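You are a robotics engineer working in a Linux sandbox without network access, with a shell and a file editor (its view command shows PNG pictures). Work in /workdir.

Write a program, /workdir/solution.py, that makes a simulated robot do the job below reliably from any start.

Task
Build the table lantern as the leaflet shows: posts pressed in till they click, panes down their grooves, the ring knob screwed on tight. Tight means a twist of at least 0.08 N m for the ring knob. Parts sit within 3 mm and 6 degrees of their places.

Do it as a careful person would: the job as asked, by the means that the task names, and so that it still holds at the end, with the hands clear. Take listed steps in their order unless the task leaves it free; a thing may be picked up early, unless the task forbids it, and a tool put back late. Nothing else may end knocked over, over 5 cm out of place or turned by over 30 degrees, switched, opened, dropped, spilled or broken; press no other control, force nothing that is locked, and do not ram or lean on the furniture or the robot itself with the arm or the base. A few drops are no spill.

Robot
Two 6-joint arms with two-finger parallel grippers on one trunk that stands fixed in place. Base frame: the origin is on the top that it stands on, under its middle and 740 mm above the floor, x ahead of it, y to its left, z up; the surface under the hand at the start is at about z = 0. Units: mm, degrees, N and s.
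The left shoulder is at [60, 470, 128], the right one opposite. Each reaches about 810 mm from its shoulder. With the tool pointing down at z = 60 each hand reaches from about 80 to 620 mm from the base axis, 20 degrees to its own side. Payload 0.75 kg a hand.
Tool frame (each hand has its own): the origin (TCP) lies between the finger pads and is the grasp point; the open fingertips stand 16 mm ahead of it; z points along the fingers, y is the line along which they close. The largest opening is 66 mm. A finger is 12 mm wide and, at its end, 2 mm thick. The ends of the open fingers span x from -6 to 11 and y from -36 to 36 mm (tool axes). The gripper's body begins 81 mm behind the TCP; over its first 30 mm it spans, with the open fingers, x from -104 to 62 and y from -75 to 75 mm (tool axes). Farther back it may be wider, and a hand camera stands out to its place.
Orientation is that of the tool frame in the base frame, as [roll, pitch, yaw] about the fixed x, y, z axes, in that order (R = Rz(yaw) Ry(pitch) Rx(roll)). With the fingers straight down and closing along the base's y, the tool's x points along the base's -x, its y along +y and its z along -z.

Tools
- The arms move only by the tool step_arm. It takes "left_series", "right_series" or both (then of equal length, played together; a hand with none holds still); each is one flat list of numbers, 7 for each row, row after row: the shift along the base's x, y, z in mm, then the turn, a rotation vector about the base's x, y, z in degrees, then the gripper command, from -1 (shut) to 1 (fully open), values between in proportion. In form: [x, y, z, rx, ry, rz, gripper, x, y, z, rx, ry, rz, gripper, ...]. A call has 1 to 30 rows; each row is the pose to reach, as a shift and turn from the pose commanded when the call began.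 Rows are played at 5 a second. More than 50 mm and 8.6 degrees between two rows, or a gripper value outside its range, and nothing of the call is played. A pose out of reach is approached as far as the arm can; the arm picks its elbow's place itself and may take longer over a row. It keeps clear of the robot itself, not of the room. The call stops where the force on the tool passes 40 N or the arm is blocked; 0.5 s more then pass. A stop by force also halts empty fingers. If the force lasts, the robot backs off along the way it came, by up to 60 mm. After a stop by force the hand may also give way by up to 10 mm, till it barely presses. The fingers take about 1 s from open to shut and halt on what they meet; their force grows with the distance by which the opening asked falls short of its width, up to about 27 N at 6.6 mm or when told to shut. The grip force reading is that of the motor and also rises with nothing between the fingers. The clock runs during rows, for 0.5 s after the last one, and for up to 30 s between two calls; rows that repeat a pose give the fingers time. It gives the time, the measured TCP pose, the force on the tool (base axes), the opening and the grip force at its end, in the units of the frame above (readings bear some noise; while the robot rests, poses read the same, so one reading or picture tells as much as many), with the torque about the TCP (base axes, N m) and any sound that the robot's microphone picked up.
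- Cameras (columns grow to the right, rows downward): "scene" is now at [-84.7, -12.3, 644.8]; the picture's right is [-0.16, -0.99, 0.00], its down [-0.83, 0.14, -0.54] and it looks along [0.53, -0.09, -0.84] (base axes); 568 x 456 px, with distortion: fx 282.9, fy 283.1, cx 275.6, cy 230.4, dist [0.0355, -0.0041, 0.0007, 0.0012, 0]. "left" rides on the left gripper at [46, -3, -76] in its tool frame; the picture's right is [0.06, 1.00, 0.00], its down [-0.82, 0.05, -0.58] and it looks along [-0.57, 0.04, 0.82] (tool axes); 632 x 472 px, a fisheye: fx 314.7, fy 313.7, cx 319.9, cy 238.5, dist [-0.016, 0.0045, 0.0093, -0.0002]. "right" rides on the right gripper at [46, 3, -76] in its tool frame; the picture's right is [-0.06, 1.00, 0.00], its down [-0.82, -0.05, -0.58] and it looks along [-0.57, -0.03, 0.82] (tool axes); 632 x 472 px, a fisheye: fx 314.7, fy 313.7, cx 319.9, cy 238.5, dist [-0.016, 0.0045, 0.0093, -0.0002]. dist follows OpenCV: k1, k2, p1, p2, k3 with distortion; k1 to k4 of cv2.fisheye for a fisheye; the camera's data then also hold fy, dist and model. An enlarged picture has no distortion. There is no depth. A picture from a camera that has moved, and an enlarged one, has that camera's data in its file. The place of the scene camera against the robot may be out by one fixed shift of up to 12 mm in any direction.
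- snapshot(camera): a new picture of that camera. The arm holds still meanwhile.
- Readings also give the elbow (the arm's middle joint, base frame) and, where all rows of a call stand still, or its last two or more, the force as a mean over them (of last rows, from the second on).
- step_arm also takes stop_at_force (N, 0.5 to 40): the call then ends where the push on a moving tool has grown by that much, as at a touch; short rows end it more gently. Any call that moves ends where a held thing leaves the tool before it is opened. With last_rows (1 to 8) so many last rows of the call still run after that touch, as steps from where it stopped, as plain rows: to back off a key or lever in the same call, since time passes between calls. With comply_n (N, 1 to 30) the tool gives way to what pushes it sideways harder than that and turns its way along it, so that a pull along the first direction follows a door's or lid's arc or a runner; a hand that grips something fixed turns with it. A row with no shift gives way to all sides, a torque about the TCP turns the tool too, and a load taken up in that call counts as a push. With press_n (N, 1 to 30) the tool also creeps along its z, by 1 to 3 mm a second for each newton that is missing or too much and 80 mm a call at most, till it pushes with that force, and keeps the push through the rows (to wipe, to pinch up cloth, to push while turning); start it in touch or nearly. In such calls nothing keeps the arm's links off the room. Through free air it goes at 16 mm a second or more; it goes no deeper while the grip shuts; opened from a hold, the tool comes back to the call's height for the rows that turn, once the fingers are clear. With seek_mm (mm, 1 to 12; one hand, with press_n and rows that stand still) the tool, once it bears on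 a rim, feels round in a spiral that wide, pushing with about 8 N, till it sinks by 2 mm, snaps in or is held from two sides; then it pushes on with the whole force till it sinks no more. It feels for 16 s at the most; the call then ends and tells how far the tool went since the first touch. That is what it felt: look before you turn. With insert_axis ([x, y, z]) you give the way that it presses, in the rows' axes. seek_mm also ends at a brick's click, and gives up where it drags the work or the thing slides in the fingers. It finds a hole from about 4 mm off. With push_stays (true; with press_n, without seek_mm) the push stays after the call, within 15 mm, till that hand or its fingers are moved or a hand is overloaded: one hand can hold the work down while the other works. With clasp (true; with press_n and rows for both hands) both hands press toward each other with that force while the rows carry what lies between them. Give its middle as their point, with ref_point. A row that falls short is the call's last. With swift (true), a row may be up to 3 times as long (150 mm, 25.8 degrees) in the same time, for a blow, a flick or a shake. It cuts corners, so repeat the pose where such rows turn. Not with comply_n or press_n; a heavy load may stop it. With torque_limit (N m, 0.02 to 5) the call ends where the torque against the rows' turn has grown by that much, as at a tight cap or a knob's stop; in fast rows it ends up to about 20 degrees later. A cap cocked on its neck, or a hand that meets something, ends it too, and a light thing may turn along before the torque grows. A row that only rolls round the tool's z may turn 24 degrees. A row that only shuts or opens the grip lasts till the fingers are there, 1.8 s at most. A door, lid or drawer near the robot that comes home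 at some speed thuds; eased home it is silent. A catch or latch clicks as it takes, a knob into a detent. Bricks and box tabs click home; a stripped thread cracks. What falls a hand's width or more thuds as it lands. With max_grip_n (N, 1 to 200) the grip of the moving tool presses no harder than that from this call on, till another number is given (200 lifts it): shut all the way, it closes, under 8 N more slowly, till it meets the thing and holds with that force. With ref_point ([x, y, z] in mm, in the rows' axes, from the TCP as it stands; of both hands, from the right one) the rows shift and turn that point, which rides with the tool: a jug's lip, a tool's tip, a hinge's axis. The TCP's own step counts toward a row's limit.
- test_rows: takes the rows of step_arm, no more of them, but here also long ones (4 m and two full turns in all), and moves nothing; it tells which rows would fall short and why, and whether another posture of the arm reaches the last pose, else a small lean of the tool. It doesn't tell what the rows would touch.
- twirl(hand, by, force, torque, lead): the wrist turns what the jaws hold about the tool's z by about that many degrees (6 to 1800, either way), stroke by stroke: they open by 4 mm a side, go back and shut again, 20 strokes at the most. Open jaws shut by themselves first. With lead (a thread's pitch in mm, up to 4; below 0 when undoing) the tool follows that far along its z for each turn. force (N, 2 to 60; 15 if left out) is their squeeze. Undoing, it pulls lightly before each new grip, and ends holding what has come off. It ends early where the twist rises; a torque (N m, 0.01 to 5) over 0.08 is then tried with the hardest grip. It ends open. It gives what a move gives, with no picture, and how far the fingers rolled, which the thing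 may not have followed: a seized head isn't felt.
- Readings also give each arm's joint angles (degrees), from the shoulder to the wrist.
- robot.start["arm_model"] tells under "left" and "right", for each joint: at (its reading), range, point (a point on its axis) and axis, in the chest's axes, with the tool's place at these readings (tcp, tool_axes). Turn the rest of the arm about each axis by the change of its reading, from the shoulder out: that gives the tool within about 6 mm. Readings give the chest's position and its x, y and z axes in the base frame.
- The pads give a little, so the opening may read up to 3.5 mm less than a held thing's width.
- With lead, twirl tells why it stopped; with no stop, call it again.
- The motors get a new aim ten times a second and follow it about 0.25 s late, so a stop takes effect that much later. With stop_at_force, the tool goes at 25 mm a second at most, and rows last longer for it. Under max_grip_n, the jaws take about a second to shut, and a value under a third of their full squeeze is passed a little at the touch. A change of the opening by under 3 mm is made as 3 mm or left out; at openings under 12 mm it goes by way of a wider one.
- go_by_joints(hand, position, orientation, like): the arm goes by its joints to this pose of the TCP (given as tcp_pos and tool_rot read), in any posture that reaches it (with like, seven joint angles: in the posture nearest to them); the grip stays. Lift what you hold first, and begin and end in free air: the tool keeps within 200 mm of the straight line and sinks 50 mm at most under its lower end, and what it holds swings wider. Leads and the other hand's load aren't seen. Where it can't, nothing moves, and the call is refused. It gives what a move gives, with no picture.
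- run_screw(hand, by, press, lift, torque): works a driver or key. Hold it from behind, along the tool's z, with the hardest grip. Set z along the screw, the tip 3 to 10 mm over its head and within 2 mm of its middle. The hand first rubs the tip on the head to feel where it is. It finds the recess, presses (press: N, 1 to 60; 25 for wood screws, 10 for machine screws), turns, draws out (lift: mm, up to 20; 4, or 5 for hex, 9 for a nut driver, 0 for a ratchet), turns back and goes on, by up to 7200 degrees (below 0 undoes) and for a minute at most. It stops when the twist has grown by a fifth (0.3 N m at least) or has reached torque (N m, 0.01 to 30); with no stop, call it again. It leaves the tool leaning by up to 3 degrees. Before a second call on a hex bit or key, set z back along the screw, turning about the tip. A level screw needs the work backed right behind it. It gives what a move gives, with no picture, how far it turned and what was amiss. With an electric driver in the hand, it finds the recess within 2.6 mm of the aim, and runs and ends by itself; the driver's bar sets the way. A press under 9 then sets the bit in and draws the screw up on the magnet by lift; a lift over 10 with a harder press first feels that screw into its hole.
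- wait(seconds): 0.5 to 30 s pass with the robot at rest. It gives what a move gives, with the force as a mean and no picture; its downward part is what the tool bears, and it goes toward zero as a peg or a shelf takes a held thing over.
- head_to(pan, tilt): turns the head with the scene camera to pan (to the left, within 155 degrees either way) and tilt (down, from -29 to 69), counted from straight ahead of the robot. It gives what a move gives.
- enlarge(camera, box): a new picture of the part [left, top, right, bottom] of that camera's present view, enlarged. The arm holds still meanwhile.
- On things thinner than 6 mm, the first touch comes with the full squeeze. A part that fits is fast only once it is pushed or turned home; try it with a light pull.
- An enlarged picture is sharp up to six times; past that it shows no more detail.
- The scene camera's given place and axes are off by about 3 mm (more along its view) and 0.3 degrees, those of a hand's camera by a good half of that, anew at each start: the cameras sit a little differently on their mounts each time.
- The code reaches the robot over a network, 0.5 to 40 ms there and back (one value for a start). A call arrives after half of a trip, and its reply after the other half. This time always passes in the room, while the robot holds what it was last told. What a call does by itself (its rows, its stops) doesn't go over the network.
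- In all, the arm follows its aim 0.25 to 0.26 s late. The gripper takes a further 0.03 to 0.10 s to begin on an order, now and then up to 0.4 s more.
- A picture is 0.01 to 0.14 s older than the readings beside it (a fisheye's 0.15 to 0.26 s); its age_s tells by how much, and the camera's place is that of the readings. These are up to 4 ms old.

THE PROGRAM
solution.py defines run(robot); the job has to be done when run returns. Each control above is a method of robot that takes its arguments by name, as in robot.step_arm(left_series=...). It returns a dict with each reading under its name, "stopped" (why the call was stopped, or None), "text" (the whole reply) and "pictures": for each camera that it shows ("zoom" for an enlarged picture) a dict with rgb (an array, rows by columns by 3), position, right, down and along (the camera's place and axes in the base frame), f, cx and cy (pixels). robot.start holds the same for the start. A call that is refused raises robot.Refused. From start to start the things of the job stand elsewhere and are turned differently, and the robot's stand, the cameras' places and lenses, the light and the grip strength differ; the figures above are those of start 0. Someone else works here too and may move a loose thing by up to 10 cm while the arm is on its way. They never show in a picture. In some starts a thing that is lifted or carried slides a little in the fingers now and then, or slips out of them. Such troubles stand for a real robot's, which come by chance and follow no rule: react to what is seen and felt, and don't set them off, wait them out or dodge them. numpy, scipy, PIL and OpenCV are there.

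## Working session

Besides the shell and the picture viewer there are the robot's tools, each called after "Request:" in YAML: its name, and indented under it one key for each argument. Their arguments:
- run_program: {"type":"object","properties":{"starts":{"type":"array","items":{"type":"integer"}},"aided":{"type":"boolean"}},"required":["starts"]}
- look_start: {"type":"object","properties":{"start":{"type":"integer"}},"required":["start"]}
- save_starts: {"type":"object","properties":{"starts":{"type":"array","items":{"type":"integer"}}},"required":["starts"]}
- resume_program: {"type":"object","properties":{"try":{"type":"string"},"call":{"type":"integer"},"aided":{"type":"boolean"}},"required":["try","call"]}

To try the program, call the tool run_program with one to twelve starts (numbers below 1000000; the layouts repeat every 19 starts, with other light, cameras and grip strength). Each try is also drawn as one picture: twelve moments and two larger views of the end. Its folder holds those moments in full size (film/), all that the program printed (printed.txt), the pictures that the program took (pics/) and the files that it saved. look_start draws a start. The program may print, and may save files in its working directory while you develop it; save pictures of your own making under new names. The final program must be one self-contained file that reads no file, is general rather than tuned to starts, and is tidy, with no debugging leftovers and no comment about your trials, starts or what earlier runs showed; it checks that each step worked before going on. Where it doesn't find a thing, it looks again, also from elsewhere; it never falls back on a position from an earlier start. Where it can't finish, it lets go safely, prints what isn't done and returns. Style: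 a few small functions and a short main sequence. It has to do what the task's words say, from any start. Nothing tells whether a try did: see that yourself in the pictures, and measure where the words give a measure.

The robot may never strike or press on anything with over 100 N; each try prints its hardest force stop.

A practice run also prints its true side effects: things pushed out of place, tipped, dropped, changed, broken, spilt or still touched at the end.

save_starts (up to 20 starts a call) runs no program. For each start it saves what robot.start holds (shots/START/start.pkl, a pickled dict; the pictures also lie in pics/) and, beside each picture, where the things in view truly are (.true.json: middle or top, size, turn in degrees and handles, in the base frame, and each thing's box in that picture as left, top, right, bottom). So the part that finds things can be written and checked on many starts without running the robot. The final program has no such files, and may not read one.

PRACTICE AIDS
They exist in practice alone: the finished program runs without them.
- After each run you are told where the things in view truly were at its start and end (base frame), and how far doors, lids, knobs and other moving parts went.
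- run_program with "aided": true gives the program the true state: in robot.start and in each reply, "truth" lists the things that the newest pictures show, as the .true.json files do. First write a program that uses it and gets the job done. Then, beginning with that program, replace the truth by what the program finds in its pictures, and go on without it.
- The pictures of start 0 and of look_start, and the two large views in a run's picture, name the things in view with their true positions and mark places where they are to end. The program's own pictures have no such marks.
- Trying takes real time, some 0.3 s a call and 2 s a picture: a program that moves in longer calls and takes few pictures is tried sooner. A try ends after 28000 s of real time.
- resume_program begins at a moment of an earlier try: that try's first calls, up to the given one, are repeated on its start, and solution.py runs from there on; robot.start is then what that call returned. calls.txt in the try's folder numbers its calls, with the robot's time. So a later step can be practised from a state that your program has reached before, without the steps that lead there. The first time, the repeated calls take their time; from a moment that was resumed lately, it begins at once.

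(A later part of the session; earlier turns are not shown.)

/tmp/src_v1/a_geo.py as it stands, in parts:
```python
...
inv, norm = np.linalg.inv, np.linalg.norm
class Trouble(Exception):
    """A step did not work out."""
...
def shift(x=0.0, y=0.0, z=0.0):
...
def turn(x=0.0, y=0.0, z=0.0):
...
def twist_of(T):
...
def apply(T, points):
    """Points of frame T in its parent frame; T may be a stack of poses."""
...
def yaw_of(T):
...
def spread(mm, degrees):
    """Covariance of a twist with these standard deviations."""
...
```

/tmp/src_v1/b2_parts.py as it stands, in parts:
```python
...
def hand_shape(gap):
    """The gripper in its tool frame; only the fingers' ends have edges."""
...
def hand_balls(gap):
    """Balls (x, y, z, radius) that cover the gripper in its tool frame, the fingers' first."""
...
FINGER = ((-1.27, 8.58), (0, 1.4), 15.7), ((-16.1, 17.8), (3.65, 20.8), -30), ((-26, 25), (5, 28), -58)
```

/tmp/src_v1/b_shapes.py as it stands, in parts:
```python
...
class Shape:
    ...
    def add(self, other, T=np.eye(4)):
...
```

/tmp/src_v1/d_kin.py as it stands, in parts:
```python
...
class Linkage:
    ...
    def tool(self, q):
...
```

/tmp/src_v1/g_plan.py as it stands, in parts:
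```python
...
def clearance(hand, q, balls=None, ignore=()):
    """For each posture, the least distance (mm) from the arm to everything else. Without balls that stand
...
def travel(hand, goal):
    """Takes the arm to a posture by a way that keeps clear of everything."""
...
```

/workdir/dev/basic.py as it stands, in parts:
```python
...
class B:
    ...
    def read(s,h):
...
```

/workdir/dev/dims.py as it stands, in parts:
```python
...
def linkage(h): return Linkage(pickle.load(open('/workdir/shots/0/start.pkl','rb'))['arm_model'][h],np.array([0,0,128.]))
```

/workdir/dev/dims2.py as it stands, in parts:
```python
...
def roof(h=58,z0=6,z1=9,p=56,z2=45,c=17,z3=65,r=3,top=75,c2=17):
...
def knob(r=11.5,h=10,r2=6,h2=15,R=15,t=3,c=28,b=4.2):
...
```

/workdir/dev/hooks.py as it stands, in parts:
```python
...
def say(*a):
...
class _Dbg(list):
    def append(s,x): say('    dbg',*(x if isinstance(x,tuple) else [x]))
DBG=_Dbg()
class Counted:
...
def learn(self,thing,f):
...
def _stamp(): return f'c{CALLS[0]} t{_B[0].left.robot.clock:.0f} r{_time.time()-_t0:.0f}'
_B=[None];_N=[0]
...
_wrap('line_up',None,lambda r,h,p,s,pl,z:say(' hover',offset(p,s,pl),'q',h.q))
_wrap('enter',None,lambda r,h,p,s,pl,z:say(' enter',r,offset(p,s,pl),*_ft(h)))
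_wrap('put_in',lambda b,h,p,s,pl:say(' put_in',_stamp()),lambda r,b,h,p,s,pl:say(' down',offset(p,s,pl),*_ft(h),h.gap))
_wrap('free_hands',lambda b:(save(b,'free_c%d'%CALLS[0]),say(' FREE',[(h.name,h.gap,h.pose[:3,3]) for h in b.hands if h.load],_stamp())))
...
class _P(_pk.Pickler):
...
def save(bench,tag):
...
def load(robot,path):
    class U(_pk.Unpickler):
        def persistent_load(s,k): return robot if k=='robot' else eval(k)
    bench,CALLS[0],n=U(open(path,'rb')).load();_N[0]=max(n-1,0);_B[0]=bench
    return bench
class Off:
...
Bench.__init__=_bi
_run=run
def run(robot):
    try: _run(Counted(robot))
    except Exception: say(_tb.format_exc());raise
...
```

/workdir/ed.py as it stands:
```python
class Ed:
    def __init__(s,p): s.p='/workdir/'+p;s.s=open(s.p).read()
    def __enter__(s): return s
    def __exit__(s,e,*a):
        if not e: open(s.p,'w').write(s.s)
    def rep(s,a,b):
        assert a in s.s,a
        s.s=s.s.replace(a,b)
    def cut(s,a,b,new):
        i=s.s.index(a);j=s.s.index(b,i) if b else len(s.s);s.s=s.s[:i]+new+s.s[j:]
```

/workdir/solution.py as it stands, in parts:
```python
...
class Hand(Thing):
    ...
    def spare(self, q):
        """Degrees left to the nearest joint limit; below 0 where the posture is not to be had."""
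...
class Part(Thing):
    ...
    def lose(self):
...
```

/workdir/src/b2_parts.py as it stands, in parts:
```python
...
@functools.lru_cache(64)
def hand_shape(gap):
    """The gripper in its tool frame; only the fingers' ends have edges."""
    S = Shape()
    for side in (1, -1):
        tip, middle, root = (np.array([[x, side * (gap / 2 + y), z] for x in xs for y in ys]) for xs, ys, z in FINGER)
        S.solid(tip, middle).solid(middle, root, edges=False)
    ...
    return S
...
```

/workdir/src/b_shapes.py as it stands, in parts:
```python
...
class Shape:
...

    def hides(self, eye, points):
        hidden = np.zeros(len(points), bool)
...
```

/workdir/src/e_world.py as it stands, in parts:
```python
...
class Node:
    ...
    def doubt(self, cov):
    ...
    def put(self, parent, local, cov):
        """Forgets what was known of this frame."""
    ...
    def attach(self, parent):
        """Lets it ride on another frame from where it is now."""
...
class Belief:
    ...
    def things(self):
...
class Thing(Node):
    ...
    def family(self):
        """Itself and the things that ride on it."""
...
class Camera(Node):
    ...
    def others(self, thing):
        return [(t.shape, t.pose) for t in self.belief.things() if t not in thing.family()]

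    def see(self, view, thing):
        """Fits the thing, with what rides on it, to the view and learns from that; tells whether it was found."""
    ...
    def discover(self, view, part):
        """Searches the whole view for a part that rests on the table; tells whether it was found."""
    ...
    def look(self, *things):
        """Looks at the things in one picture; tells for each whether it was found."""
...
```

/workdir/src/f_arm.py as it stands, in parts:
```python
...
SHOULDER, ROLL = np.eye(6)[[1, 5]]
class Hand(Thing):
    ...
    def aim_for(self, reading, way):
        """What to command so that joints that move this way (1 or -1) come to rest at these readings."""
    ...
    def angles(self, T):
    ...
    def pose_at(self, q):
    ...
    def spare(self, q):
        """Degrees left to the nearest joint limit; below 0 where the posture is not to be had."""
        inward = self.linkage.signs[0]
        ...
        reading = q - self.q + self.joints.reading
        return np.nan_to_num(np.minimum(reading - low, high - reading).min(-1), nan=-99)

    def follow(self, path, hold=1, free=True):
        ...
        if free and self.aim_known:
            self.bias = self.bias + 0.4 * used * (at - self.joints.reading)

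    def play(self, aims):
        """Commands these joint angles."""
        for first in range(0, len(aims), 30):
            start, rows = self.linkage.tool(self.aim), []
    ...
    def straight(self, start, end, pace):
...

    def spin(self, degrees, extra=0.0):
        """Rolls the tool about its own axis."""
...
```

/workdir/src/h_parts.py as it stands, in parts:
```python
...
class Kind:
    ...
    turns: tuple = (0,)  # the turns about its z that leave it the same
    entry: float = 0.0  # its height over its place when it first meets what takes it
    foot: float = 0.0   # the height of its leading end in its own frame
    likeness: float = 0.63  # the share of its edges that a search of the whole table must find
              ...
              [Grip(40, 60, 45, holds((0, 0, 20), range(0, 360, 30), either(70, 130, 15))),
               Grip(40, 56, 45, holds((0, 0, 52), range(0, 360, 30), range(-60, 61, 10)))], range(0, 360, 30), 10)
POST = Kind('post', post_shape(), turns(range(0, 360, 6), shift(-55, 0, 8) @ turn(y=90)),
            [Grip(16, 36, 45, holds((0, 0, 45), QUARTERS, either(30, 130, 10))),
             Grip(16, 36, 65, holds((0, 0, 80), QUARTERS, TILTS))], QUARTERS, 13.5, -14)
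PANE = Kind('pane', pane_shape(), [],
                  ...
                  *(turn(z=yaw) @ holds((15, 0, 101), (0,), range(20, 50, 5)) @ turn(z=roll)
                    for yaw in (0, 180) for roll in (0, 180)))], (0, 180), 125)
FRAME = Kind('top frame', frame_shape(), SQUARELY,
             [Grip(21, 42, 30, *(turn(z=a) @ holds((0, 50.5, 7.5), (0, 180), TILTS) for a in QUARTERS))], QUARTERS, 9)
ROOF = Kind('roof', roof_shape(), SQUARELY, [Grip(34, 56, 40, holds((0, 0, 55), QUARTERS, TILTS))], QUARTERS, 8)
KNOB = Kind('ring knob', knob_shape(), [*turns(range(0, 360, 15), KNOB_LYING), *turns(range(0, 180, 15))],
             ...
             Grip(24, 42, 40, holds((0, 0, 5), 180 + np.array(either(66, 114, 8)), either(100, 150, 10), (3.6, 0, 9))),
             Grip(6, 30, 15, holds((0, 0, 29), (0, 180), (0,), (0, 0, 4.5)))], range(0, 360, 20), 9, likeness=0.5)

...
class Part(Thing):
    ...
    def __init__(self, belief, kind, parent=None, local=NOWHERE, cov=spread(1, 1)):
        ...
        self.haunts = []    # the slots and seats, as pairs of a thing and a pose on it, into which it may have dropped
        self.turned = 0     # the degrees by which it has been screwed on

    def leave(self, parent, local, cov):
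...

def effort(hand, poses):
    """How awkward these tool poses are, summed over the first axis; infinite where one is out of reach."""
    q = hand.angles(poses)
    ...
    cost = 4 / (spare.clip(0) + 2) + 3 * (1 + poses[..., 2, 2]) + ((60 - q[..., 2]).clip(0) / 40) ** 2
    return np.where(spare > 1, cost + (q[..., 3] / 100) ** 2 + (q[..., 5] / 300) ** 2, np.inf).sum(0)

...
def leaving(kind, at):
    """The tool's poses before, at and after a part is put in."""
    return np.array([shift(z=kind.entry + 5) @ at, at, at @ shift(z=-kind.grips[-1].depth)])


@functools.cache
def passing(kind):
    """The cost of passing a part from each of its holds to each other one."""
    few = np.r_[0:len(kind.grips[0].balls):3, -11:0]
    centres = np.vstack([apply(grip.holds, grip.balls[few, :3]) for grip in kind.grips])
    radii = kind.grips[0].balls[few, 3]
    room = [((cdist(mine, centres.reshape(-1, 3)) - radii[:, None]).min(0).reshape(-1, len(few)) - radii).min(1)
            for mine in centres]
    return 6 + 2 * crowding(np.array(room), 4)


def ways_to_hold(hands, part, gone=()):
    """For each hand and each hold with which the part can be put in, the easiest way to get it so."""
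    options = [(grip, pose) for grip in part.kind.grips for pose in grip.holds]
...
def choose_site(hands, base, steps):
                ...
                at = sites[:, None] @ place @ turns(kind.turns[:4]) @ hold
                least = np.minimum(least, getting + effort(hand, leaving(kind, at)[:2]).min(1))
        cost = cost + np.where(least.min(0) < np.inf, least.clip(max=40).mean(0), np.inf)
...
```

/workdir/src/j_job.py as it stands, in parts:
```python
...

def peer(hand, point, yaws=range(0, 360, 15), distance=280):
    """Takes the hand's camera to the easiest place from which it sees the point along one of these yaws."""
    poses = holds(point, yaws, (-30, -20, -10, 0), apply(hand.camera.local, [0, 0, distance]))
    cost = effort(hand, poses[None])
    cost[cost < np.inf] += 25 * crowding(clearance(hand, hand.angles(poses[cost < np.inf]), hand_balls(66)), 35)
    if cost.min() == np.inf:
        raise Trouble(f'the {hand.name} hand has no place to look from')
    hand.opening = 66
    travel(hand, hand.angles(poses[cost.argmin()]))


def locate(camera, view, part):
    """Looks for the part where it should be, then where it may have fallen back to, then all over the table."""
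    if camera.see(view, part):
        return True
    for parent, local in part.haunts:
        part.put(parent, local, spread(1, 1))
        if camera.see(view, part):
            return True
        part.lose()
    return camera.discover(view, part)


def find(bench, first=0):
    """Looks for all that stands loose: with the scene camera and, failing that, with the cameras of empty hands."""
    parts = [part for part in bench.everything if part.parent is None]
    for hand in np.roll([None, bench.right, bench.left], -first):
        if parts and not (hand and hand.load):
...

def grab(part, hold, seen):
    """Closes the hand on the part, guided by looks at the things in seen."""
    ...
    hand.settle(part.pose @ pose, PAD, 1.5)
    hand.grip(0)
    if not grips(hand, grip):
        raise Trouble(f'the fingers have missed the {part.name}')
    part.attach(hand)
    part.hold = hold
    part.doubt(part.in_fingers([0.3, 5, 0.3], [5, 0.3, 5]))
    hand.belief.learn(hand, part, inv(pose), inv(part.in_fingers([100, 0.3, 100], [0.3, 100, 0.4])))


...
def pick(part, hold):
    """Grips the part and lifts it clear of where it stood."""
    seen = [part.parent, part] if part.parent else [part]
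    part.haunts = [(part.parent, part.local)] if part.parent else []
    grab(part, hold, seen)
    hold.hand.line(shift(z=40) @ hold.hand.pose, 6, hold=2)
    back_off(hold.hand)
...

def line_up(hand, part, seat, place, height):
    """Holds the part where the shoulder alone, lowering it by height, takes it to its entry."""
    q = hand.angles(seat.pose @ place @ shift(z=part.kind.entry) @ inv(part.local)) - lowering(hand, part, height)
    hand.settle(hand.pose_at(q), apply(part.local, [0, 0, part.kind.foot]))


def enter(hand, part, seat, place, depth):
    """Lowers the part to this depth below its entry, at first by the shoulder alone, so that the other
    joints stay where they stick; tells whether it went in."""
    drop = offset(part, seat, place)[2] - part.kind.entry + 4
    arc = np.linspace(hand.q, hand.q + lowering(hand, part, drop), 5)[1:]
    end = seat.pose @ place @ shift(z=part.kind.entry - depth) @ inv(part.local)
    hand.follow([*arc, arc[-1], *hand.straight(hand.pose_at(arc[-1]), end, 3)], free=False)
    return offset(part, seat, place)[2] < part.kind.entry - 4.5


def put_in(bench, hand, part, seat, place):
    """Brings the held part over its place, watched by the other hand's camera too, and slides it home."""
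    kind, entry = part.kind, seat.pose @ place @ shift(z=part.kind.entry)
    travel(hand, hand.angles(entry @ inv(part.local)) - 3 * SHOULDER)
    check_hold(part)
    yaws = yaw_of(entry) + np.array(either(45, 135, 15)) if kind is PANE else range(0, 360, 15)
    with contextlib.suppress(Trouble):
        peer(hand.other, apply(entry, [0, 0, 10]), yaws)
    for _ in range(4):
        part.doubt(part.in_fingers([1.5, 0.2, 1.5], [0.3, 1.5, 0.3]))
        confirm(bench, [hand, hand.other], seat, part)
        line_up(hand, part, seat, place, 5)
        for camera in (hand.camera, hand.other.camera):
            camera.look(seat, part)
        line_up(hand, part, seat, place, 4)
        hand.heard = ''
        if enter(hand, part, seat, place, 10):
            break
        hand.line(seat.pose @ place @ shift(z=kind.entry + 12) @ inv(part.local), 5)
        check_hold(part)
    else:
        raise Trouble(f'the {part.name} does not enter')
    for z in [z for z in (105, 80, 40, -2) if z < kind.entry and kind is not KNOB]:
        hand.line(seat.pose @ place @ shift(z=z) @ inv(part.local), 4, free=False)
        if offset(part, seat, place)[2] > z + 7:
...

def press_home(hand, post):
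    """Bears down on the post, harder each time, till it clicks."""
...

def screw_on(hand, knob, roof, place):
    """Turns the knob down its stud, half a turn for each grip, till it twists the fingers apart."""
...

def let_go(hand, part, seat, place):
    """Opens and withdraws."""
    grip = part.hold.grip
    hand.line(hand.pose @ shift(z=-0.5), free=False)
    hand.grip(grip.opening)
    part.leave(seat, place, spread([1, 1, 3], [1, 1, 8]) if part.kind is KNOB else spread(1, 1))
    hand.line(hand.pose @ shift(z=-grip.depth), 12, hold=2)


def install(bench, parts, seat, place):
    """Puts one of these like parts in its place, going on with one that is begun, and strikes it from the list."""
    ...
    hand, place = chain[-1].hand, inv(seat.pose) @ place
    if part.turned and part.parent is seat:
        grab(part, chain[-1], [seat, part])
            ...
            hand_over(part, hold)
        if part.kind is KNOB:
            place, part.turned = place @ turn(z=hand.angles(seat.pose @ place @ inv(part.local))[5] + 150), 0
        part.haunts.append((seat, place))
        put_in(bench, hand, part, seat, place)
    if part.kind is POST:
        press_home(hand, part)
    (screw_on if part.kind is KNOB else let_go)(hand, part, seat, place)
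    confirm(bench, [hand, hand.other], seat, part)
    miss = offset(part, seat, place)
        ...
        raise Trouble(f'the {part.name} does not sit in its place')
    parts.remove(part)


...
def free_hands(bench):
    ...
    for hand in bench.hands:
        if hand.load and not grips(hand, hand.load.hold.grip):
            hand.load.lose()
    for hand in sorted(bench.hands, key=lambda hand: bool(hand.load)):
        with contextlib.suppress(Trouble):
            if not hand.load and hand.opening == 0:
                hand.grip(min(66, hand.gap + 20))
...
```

View /tmp/m.png

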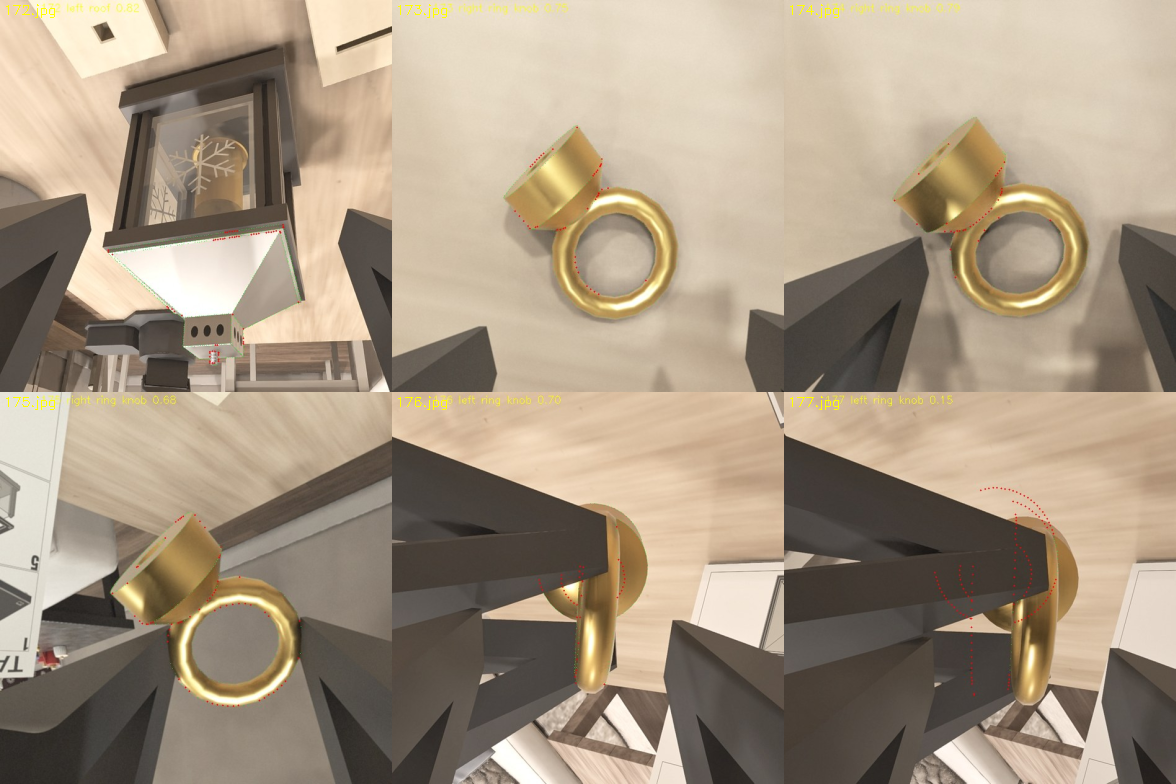

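```bash
cd /workdir && export OMP_NUM_THREADS=1 OPENBLAS_NUM_THREADS=1 && python3 - <<'E'
from ed import Ed
with Ed('src/b2_parts.py') as e:
    e.rep('''def hand_shape(gap):
    """The gripper in its tool frame; only the fingers' ends have edges."""''','''def hand_shape(gap, sweep=0):
    """The gripper in its tool frame, with the space that its fingers sweep in opening by so much more."""''')
    e.rep("(np.array([[x, side * (gap / 2 + y), z] for x in xs for y in ys]) for xs, ys, z in FINGER)","(np.array([[x, side * (gap / 2 + y), z] for x in xs for y in np.add(ys, [0, sweep / 2])])\n                             for xs, ys, z in FINGER)")
with Ed('src/b_shapes.py') as e:
    e.rep('''    def hides(self''','''    def gaps(self, points):
        """At least so far are the points from the solids."""
        return np.min([(planes[:, :3].astype(np.float32) @ points.T + planes[:, 3:].astype(np.float32)).max(0)
                       for planes in self.solids], 0)

    def hides(self''')
with Ed('src/h_parts.py') as e:
    e.cut('@functools.cache\ndef passing','def ways_to_hold','''@functools.cache
def passing(kind):
    """The cost of passing a part from each of its holds to each other one."""
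    fingers = np.vstack([apply(grip.holds, grip.balls[:, :3]) for grip in kind.grips]).astype(np.float32)
    radii, room = kind.grips[0].balls[:, 3], []
    for grip in kind.grips:
        shape = hand_shape(grip.width, grip.opening - grip.width)
        for T in inv(grip.holds).astype(np.float32):
            room.append((shape.gaps(fingers.reshape(-1, 3) @ T[:3, :3].T + T[:3, 3]).reshape(-1, len(radii)) - radii).min(1))
    return 6 + 2 * crowding(np.minimum(room, np.transpose(room)), 2)


''')
    e.rep('''def effort(hand, poses):
    """How awkward these tool poses are, summed over the first axis; infinite where one is out of reach."""''','''def effort(hand, poses, margin=1):
    """How awkward these tool poses are, summed over the first axis; infinite where one is out of reach."""''')
    e.rep("np.where(spare > 1, cost","np.where(spare > margin, cost")
    e.rep("effort(hand, leaving(kind, at)[:2]).min(1)","effort(hand, leaving(kind, at), 2.5).min(1)")
    e.rep("    entry: float = 0.0  # its height over its place when it first meets what takes it\n","    clear: float = 0.0  # its height over its place when it first meets what takes it,\n    entry: float = 0.0  # and when it has to be lined up best\n")
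    e.rep("range(0, 360, 30), 10)","range(0, 360, 30), 10, 10)")
    e.rep("QUARTERS, 13.5, -14)","QUARTERS, 13.5, 13.5, -14)")
    e.rep("(0, 180), 125)","(0, 180), 125, 114)")
    e.rep("QUARTERS, 9)","QUARTERS, 9, 9)")
    e.rep("QUARTERS, 8)","QUARTERS, 8, 8)")
    e.rep("range(0, 360, 20), 9, like","range(0, 360, 20), 9, 9, like")
    e.rep("shift(z=kind.entry + 5) @ at","shift(z=kind.clear + 5) @ at")
with Ed('src/f_arm.py') as e:
    e.rep('''        return np.nan_to_num(np.minimum(reading - low, high - reading).min(-1), nan=-99)''','''        return np.nan_to_num(np.minimum((reading - low) * [1, 1, 0.25, 1, 1, 1], high - reading).min(-1), nan=-99)''')
    e.rep('"""Degrees left to the nearest joint limit; below 0 where the posture is not to be had."""','"""Degrees left to the nearest joint limit, those of a nearly straight elbow counting less."""')
    e.rep("self.bias = self.bias + 0.4 * used * (at - self.joints.reading)","self.bias = np.clip(self.bias + 0.4 * used * (at - self.joints.reading).clip(-1, 1), -2, 2)")
    e.rep('''        """Commands these joint angles."""
''','''        """Commands these joint angles, with rows in between where the steps are long."""
        steps, aims = itertools.pairwise([self.aim, *aims]), []
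        for a, b in steps:
            way = twist_of(inv(self.linkage.tool(a)) @ self.linkage.tool(b))
            turning = norm(way[3:]) / (8 if (a != b)[:5].any() else 23)
            aims += list(np.linspace(a, b, int(max(norm(way[:3]) / 46, turning)) + 2)[1:])
''')
    e.cut("    def spin(",None,'''    def relax(self, extra=0.0):
        """Centres each joint's aim in its friction, so that the arm has no urge to creep."""
        self.play([self.aim_for(self.joints.reading, 0) + extra])

    def spin(self, degrees):
        """Rolls the tool about its own axis."""
        self.play([self.aim + ROLL * degrees])
''')
with Ed('src/j_job.py') as e:
    e.cut("def peer(","def locate",'''def peer(hand, point, yaws=range(0, 360, 15), distance=280):
    """Takes the hand's camera to the easiest place from which it sees the point along one of these yaws."""
    for farther in (0, 70, 140):
        poses = holds(point, yaws, range(-40, 11, 10), apply(hand.camera.local, [0, 0, distance + farther]))
        cost = effort(hand, poses[None])
        cost[cost < np.inf] += 25 * crowding(clearance(hand, hand.angles(poses[cost < np.inf]), hand_balls(66)), 35)
        if cost.min() < np.inf:
            hand.opening = 66
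            return travel(hand, hand.angles(poses[cost.argmin()]))
    raise Trouble(f'the {hand.name} hand has no place to look from')


''')
    e.cut("def line_up(","def press_home",'''def line_up(hand, part, seat, place, height):
    """Holds the part this high over what takes it, so that the shoulder alone will lower it to its entry."""
    kind = part.kind
    q = hand.angles(seat.pose @ place @ shift(z=kind.entry) @ inv(part.local))
    hand.settle(hand.pose_at(q - lowering(hand, part, kind.clear - kind.entry + height)), apply(part.local, [0, 0, kind.foot]))


def enter(hand, part, seat, place):
    """Lowers the part through its entry, at first by the shoulder alone, so that the other joints stay
    where they stick; tells whether it went in."""
    drop = offset(part, seat, place)[2] - part.kind.entry + 4
    arc = np.linspace(hand.q, hand.q + lowering(hand, part, drop), int(drop / 2) + 1)[1:]
    end = seat.pose @ place @ shift(z=part.kind.entry - 10) @ inv(part.local)
    onward = [] if part.kind is KNOB else hand.straight(hand.pose_at(arc[-1]), end, 3)
    hand.follow([*arc, arc[-1], *onward], free=False)
    return offset(part, seat, place)[2] < part.kind.entry - (1 if part.kind is KNOB else 4.5)


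def put_in(bench, hand, part, seat, place):
    """Brings the held part over its place, watched by the other hand's camera too, and slides it home."""
    kind, above = part.kind, seat.pose @ place @ shift(z=part.kind.clear)
    travel(hand, hand.angles(above @ inv(part.local)) - 3 * SHOULDER)
    check_hold(part)
    yaws = yaw_of(above) + np.array(either(45, 135, 15)) if kind is PANE else range(0, 360, 15)
    with contextlib.suppress(Trouble):
        peer(hand.other, apply(above, [0, 0, 10]), yaws)
    for _ in range(4):
        part.doubt(part.in_fingers([1.5, 0.2, 1.5], [0.3, 1.5, 0.3]))
        confirm(bench, [hand, hand.other], seat, part)
        line_up(hand, part, seat, place, 5)
        for camera in (hand.camera, hand.other.camera):
            camera.look(seat, part)
        line_up(hand, part, seat, place, 4)
        hand.heard = ''
        if enter(hand, part, seat, place):
            break
        hand.line(seat.pose @ place @ shift(z=kind.clear + 7) @ inv(part.local), 5)
        check_hold(part)
    else:
        raise Trouble(f'the {part.name} does not enter')
    for z in [z for z in (80, 40, -2) if z < kind.entry and kind is not KNOB]:
        hand.line(seat.pose @ place @ shift(z=z) @ inv(part.local), 4, free=False)
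        if offset(part, seat, place)[2] > z + 7:
            raise Trouble(f'the {part.name} sticks')


''')
    e.cut("def screw_on","def let_go",'''def regrip(hand, knob, roof, place):
    """Lets go of the ring, rolls back by half a turn and pinches it again."""
    hold, before = knob.hold, yaw_of(inv(roof.pose) @ knob.pose)
    hand.grip(46)
    height = np.clip(offset(knob, roof, place)[2] - 0.5, 0, 6.4)
    knob.leave(roof, place @ shift(z=height) @ turn(z=before + 180), spread([0.3, 0.3, 1], [0.5, 0.5, 3]))
    hand.spin(-180)
    hand.camera.look(roof, knob)
    hand.settle(knob.pose @ hold.pose, (0, 0, 0), 1.2)
    hand.relax(hand.lean(2, PAD))
    close_on(knob, hold)


def screw_on(hand, knob, roof, place):
    """Turns the knob down its stud till it is tight."""
    hand.relax(hand.lean(2, PAD))
    for step in range(200):
        if hand.joints.reading[5] > 150:
            regrip(hand, knob, roof, place)
        hand.spin(20)
        knob.started = True
        DBG.append(('screw', 20 * step + 20, hand.gap, hand.reply[hand.name + '_ft_torque'], hand.reply[hand.name + '_force'], offset(knob, roof, place)[:5]))
        if abs(hand.reply[hand.name + '_ft_torque'][2]) > 0.3:
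            return
    raise Trouble('the knob does not get tight')


''')
    e.cut("def let_go","def install",'''def let_go(hand, part, seat, place):
    """Opens and withdraws."""
    grip = part.hold.grip
    hand.relax()
    hand.grip(grip.opening)
    part.leave(seat, place, spread([1, 1, 2], [1, 1, 15]) if part.kind is KNOB else spread(1, 1))
    hand.line(hand.pose @ shift(z=-grip.depth), 12, hold=2)


''')
    e.rep('''    hand.grip(0)
    if not grips(hand, grip):
        raise Trouble(f'the fingers have missed the {part.name}')
    part.attach(hand)
    part.hold = hold
    part.doubt(part.in_fingers([0.3, 5, 0.3], [5, 0.3, 5]))
    hand.belief.learn(hand, part, inv(pose), inv(part.in_fingers([100, 0.3, 100], [0.3, 100, 0.4])))
''','''    close_on(part, hold)
''')
    e.rep('''def grab(part''','''def close_on(part, hold):
    """Shuts the fingers, which centre the part between them."""
    hand, grip, pose = hold
    hand.grip(0)
    if not grips(hand, grip):
        raise Trouble(f'the fingers have missed the {part.name}')
    part.attach(hand)
    part.hold = hold
    part.doubt(part.in_fingers([0.3, 5, 0.3], [5, 0.3, 5]))
    hand.belief.learn(hand, part, inv(pose), inv(part.in_fingers([100, 0.3, 100], [0.3, 100, 0.4])))


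def grab(part''')
    e.rep("if part.turned and part.parent is seat:","if part.started and part.parent is seat:")
    e.rep("place, part.turned = place @ turn(z=hand.angles(seat.pose @ place @ inv(part.local))[5] + 150), 0","place = place @ turn(z=hand.angles(seat.pose @ place @ inv(part.local))[5] + 160)")
    e.rep("    (screw_on if part.kind is KNOB else let_go)(hand, part, seat, place)\n","""    if part.kind is KNOB:
        screw_on(hand, part, seat, shift(z=66))
        place = place @ turn(z=yaw_of(inv(seat.pose @ place) @ part.pose))
    let_go(hand, part, seat, place)
""")
with Ed('src/h_parts.py') as e:
    e.rep("        self.turned = 0     # the degrees by which it has been screwed on\n","        self.started = False    # whether it is on its thread\n")
with Ed('dev/hooks.py') as e:
    e.rep("lambda r,h,p,s,pl,z:say(' enter'","lambda r,h,p,s,pl:say(' enter'")
    e.rep("lambda b,h,p,s,pl:say(' put_in',_stamp())","lambda b,h,p,s,pl:(save(b,'%02dp_c%d'%(_N[0],CALLS[0])),say(' put_in',_stamp()))")
    e.rep("    bench,CALLS[0],n=U(open(path,'rb')).load();_N[0]=max(n-1,0);_B[0]=bench\n","    bench,CALLS[0],_N[0]=U(open(path,'rb')).load();_B[0]=bench\n    for p in bench.everything: p.__dict__.setdefault('started',False)\n")
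    e.rep("_run=run\ndef run(robot):\n    try: _run(Counted(robot))","""_run=run;STATE=None
def go_on(robot,path):
    import glob
    b=load(robot,glob.glob('/workdir/runs/'+path+'*')[0]);steps=[(ps,pl) for ps,pl in places(b) if ps and not any(p.parent in (b.base,b.roof) and norm(p.local[:3,3]-pl[:3,3])<9 for p in b.everything)]
    try: build(b,steps)
    except Trouble as t: print('not done')
    free_hands(b)
def run(robot):
    try: go_on(Counted(robot),STATE) if STATE else _run(Counted(robot))""")
E
python3 build.py dev/hooks.py; python3 names.py;  (python3 dev/site.py 0 1 2 3 4 5 6 7 8 9 > /tmp/a.txt 2>&1 & python3 dev/site.py 10 11 12 13 14 15 16 17 18 >/tmp/b.txt 2>&1; wait); cat /tmp/a.txt /tmp/b.txt
```

```text
1739 lines
undefined {}
unused ['offline', 'persistent_id', 'persistent_load']
0 [290.  60.] [-17.  96.] 5.0 r3.5 l2.3 l1.9 l1.8 l1.6 l1.8 l2.0 l2.4 l3.6 r4.3 r4.5 rl11.7 9s 10s
1 [260.  60.] [42. 46.] 35.0 r2.2 l2.8 l3.2 l2.6 l2.8 l1.6 l2.2 l2.7 l2.0 r4.5 r3.5 lrl25.0 6s 8s
2 [250. 120.] [-35.  25.] -45.0 r5.5 l5.3 l7.4 l9.5 lrl22.9 l1.9 l1.6 l1.5 l1.9 l6.0 l3.4 rl10.8 5s 8s
3 [260.  60.] [48. 34.] 35.0 r3.0 l2.4 l2.3 l2.3 l3.2 l2.1 l2.6 l2.2 l1.5 r4.3 r3.2 rl11.0 6s 9s
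4 [190. 120.] [ 33. 109.] -25.0 r5.4 l4.1 l4.1 l6.4 l5.9 l1.7 l3.2 l2.9 l2.0 r6.6 l6.1 lrl22.7 5s 7s
5 [305.  98.] [0. 0.] 0.0 r3.9 l2.0 l1.8 l1.7 l1.4 l1.7 l2.3 l1.9 l1.6 l5.4 r6.2 rl12.5 6s 11s
6 [260.  70.] [-42. -34.] -35.0 l2.9 l2.2 l1.9 l2.6 l1.5 l1.6 l2.1 l2.4 l2.0 r4.8 r3.8 rl10.9 6s 10s
7 [250.  50.] [-41.  35.] -5.0 r2.7 l2.7 l3.0 l4.3 l4.1 l1.7 l2.3 l3.0 l2.4 r3.7 r3.3 rl17.9 6s 8s
8 [260.  60.] [ 50. 103.] -45.0 r2.1 l2.5 l2.9 l4.9 l7.9 l2.4 l1.7 l2.1 l2.5 r4.9 r3.7 rl10.9 6s 10s
9 [260. -40.] [-97.   5.] 15.0 r3.4 r3.9 l4.5 l2.5 l2.6 lr10.9 l3.9 l3.2 l3.7 r2.9 r1.9 rlr21.6 6s 10s
10 [260. -30.] [45.  7.] -15.0 r2.7 l4.8 l5.1 l3.9 l3.4 l2.5 l3.2 lr10.6 l4.2 r3.4 r1.9 rlr20.8 8s 9s
11 [270.  80.] [-59. -17.] -45.0 r3.0 l3.9 l3.9 l4.5 l3.9 l2.1 l2.0 l1.6 l1.7 l4.2 r3.9 rl11.0 5s 9s
12 [250.  40.] [-119.   63.] -15.0 r2.1 l2.2 l2.7 l1.6 l1.9 l2.1 l1.9 l2.8 l4.0 r3.3 r3.0 rl11.6 8s 11s
13 [270.  60.] [-46.  50.] -5.0 r2.8 l2.5 l2.6 l3.9 l3.5 l2.3 l1.7 l2.1 l2.5 r4.9 r3.5 rl11.1 5s 8s
14 [280. -30.] [-95. -47.] 15.0 r1.5 l3.4 l3.8 l3.0 l4.2 l2.8 l3.4 lr11.3 l3.0 r2.9 r2.1 rlr24.0 7s 10s
15 [270.  60.] [-91.  10.] -5.0 r2.2 l2.4 l2.0 l2.5 l1.9 l1.7 l2.0 l2.5 l2.3 r4.1 r3.4 rl11.5 6s 9s
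16 [260.  60.] [52. 11.] -45.0 r3.2 l2.3 l2.5 l2.0 l2.1 l2.7 l2.1 l1.7 l2.1 r4.9 r3.3 rl16.5 5s 10s
17 [240.  60.] [59. 25.] 25.0 r2.8 l2.6 l3.0 l2.8 l3.0 l2.0 l3.1 l3.1 l2.0 r3.7 r3.8 rl15.4 8s 9s
18 [250.  50.] [-37.  86.] 25.0 r8.5 l2.1 l2.6 l1.5 l2.0 l2.0 l1.9 l2.8 l3.4 r3.4 r3.0 rl13.9 7s 11s
```

```bash
cd /workdir && export OMP_NUM_THREADS=1 OPENBLAS_NUM_THREADS=1 && python3 - <<'E'
from ed import Ed
with Ed('src/j_job.py') as e:
    e.cut("def locate","def find(",'''def locate(camera, view, part):
    """Looks for the part where it should be, then where it may have dropped into, then all over the table."""
    if camera.see(view, part):
        return True
    before = part.parent, part.local
    for parent, local in part.haunts:
        part.put(parent, local, spread(1, 1))
        if camera.see(view, part):
            return True
        part.put(*before, spread(2, 2))
    return camera.discover(view, part)


''')
    e.rep("if part.parent is None]\n    for hand in np.roll","if (part.parent is None or part.haunts) and not part.hold]\n    for hand in np.roll")
    e.rep('''    seen = [part.parent, part] if part.parent else [part]
    part.haunts = [(part.parent, part.local)] if part.parent else []
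    grab(part, hold, seen)
''','''    origin = [(part.parent, part.local)] if part.parent else []
    grab(part, hold, [part.parent, part] if part.parent else [part])
    part.haunts, part.started = origin, False
''')
    e.rep("    parts.remove(part)\n","    part.haunts = []\n    parts.remove(part)\n")
    e.rep('''        if hand.load and not grips(hand, hand.load.hold.grip):
            hand.load.lose()
''','''        if hand.load and not grips(hand, hand.load.hold.grip):
            hand.load.lose()
        elif hand.load and hand.load.started:
            hand.load.leave(bench.roof, inv(bench.roof.pose) @ hand.load.pose, spread(1, 3))
''')
with Ed('src/e_world.py') as e:
    e.rep("return [(t.shape, t.pose) for t in self.belief.things() if t not in thing.family()]","return [(t.shape, t.pose) for t in self.belief.things() if t not in thing.family()]")
E
python3 build.py dev/hooks.py; cat > /tmp/t3.py <<'E'
exec(open('/workdir/solution.py').read())
b=load(Off(5),'/workdir/runs/027_start5/state_free_c617.pkl');h=b.left
print(h.q,h.gap,clearance(h,h.q),h.spare(h.q),h.load)
for t in b.belief.things(): print(t.name,clearance(h,h.q,None,[x for x in b.belief.things() if x is not t]),end='; ')
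print()
for d in (2,4,8,12): print(clearance(h,h.q-d*SHOULDER))
print(b.right.q,clearance(h,np.array([5*h.linkage.signs[0],-35,75,0,110,0])))
E
python3 /tmp/t3.py
```

```text
1743 lines
[-58.7  21.8  55.   -1.8 104.4  37.7] 29.6 10.206023004830854 8.888251500562667 NoneTraceback (most recent call last):
  File "/tmp/t3.py", line 4, in <module>
    for t in b.belief.things(): print(t.name,clearance(h,h.q,None,[x for x in b.belief.things() if x is not t]),end='; ')
             ^^^^^^^^
AttributeError: 'Bench' object has no attribute 'belief'
```

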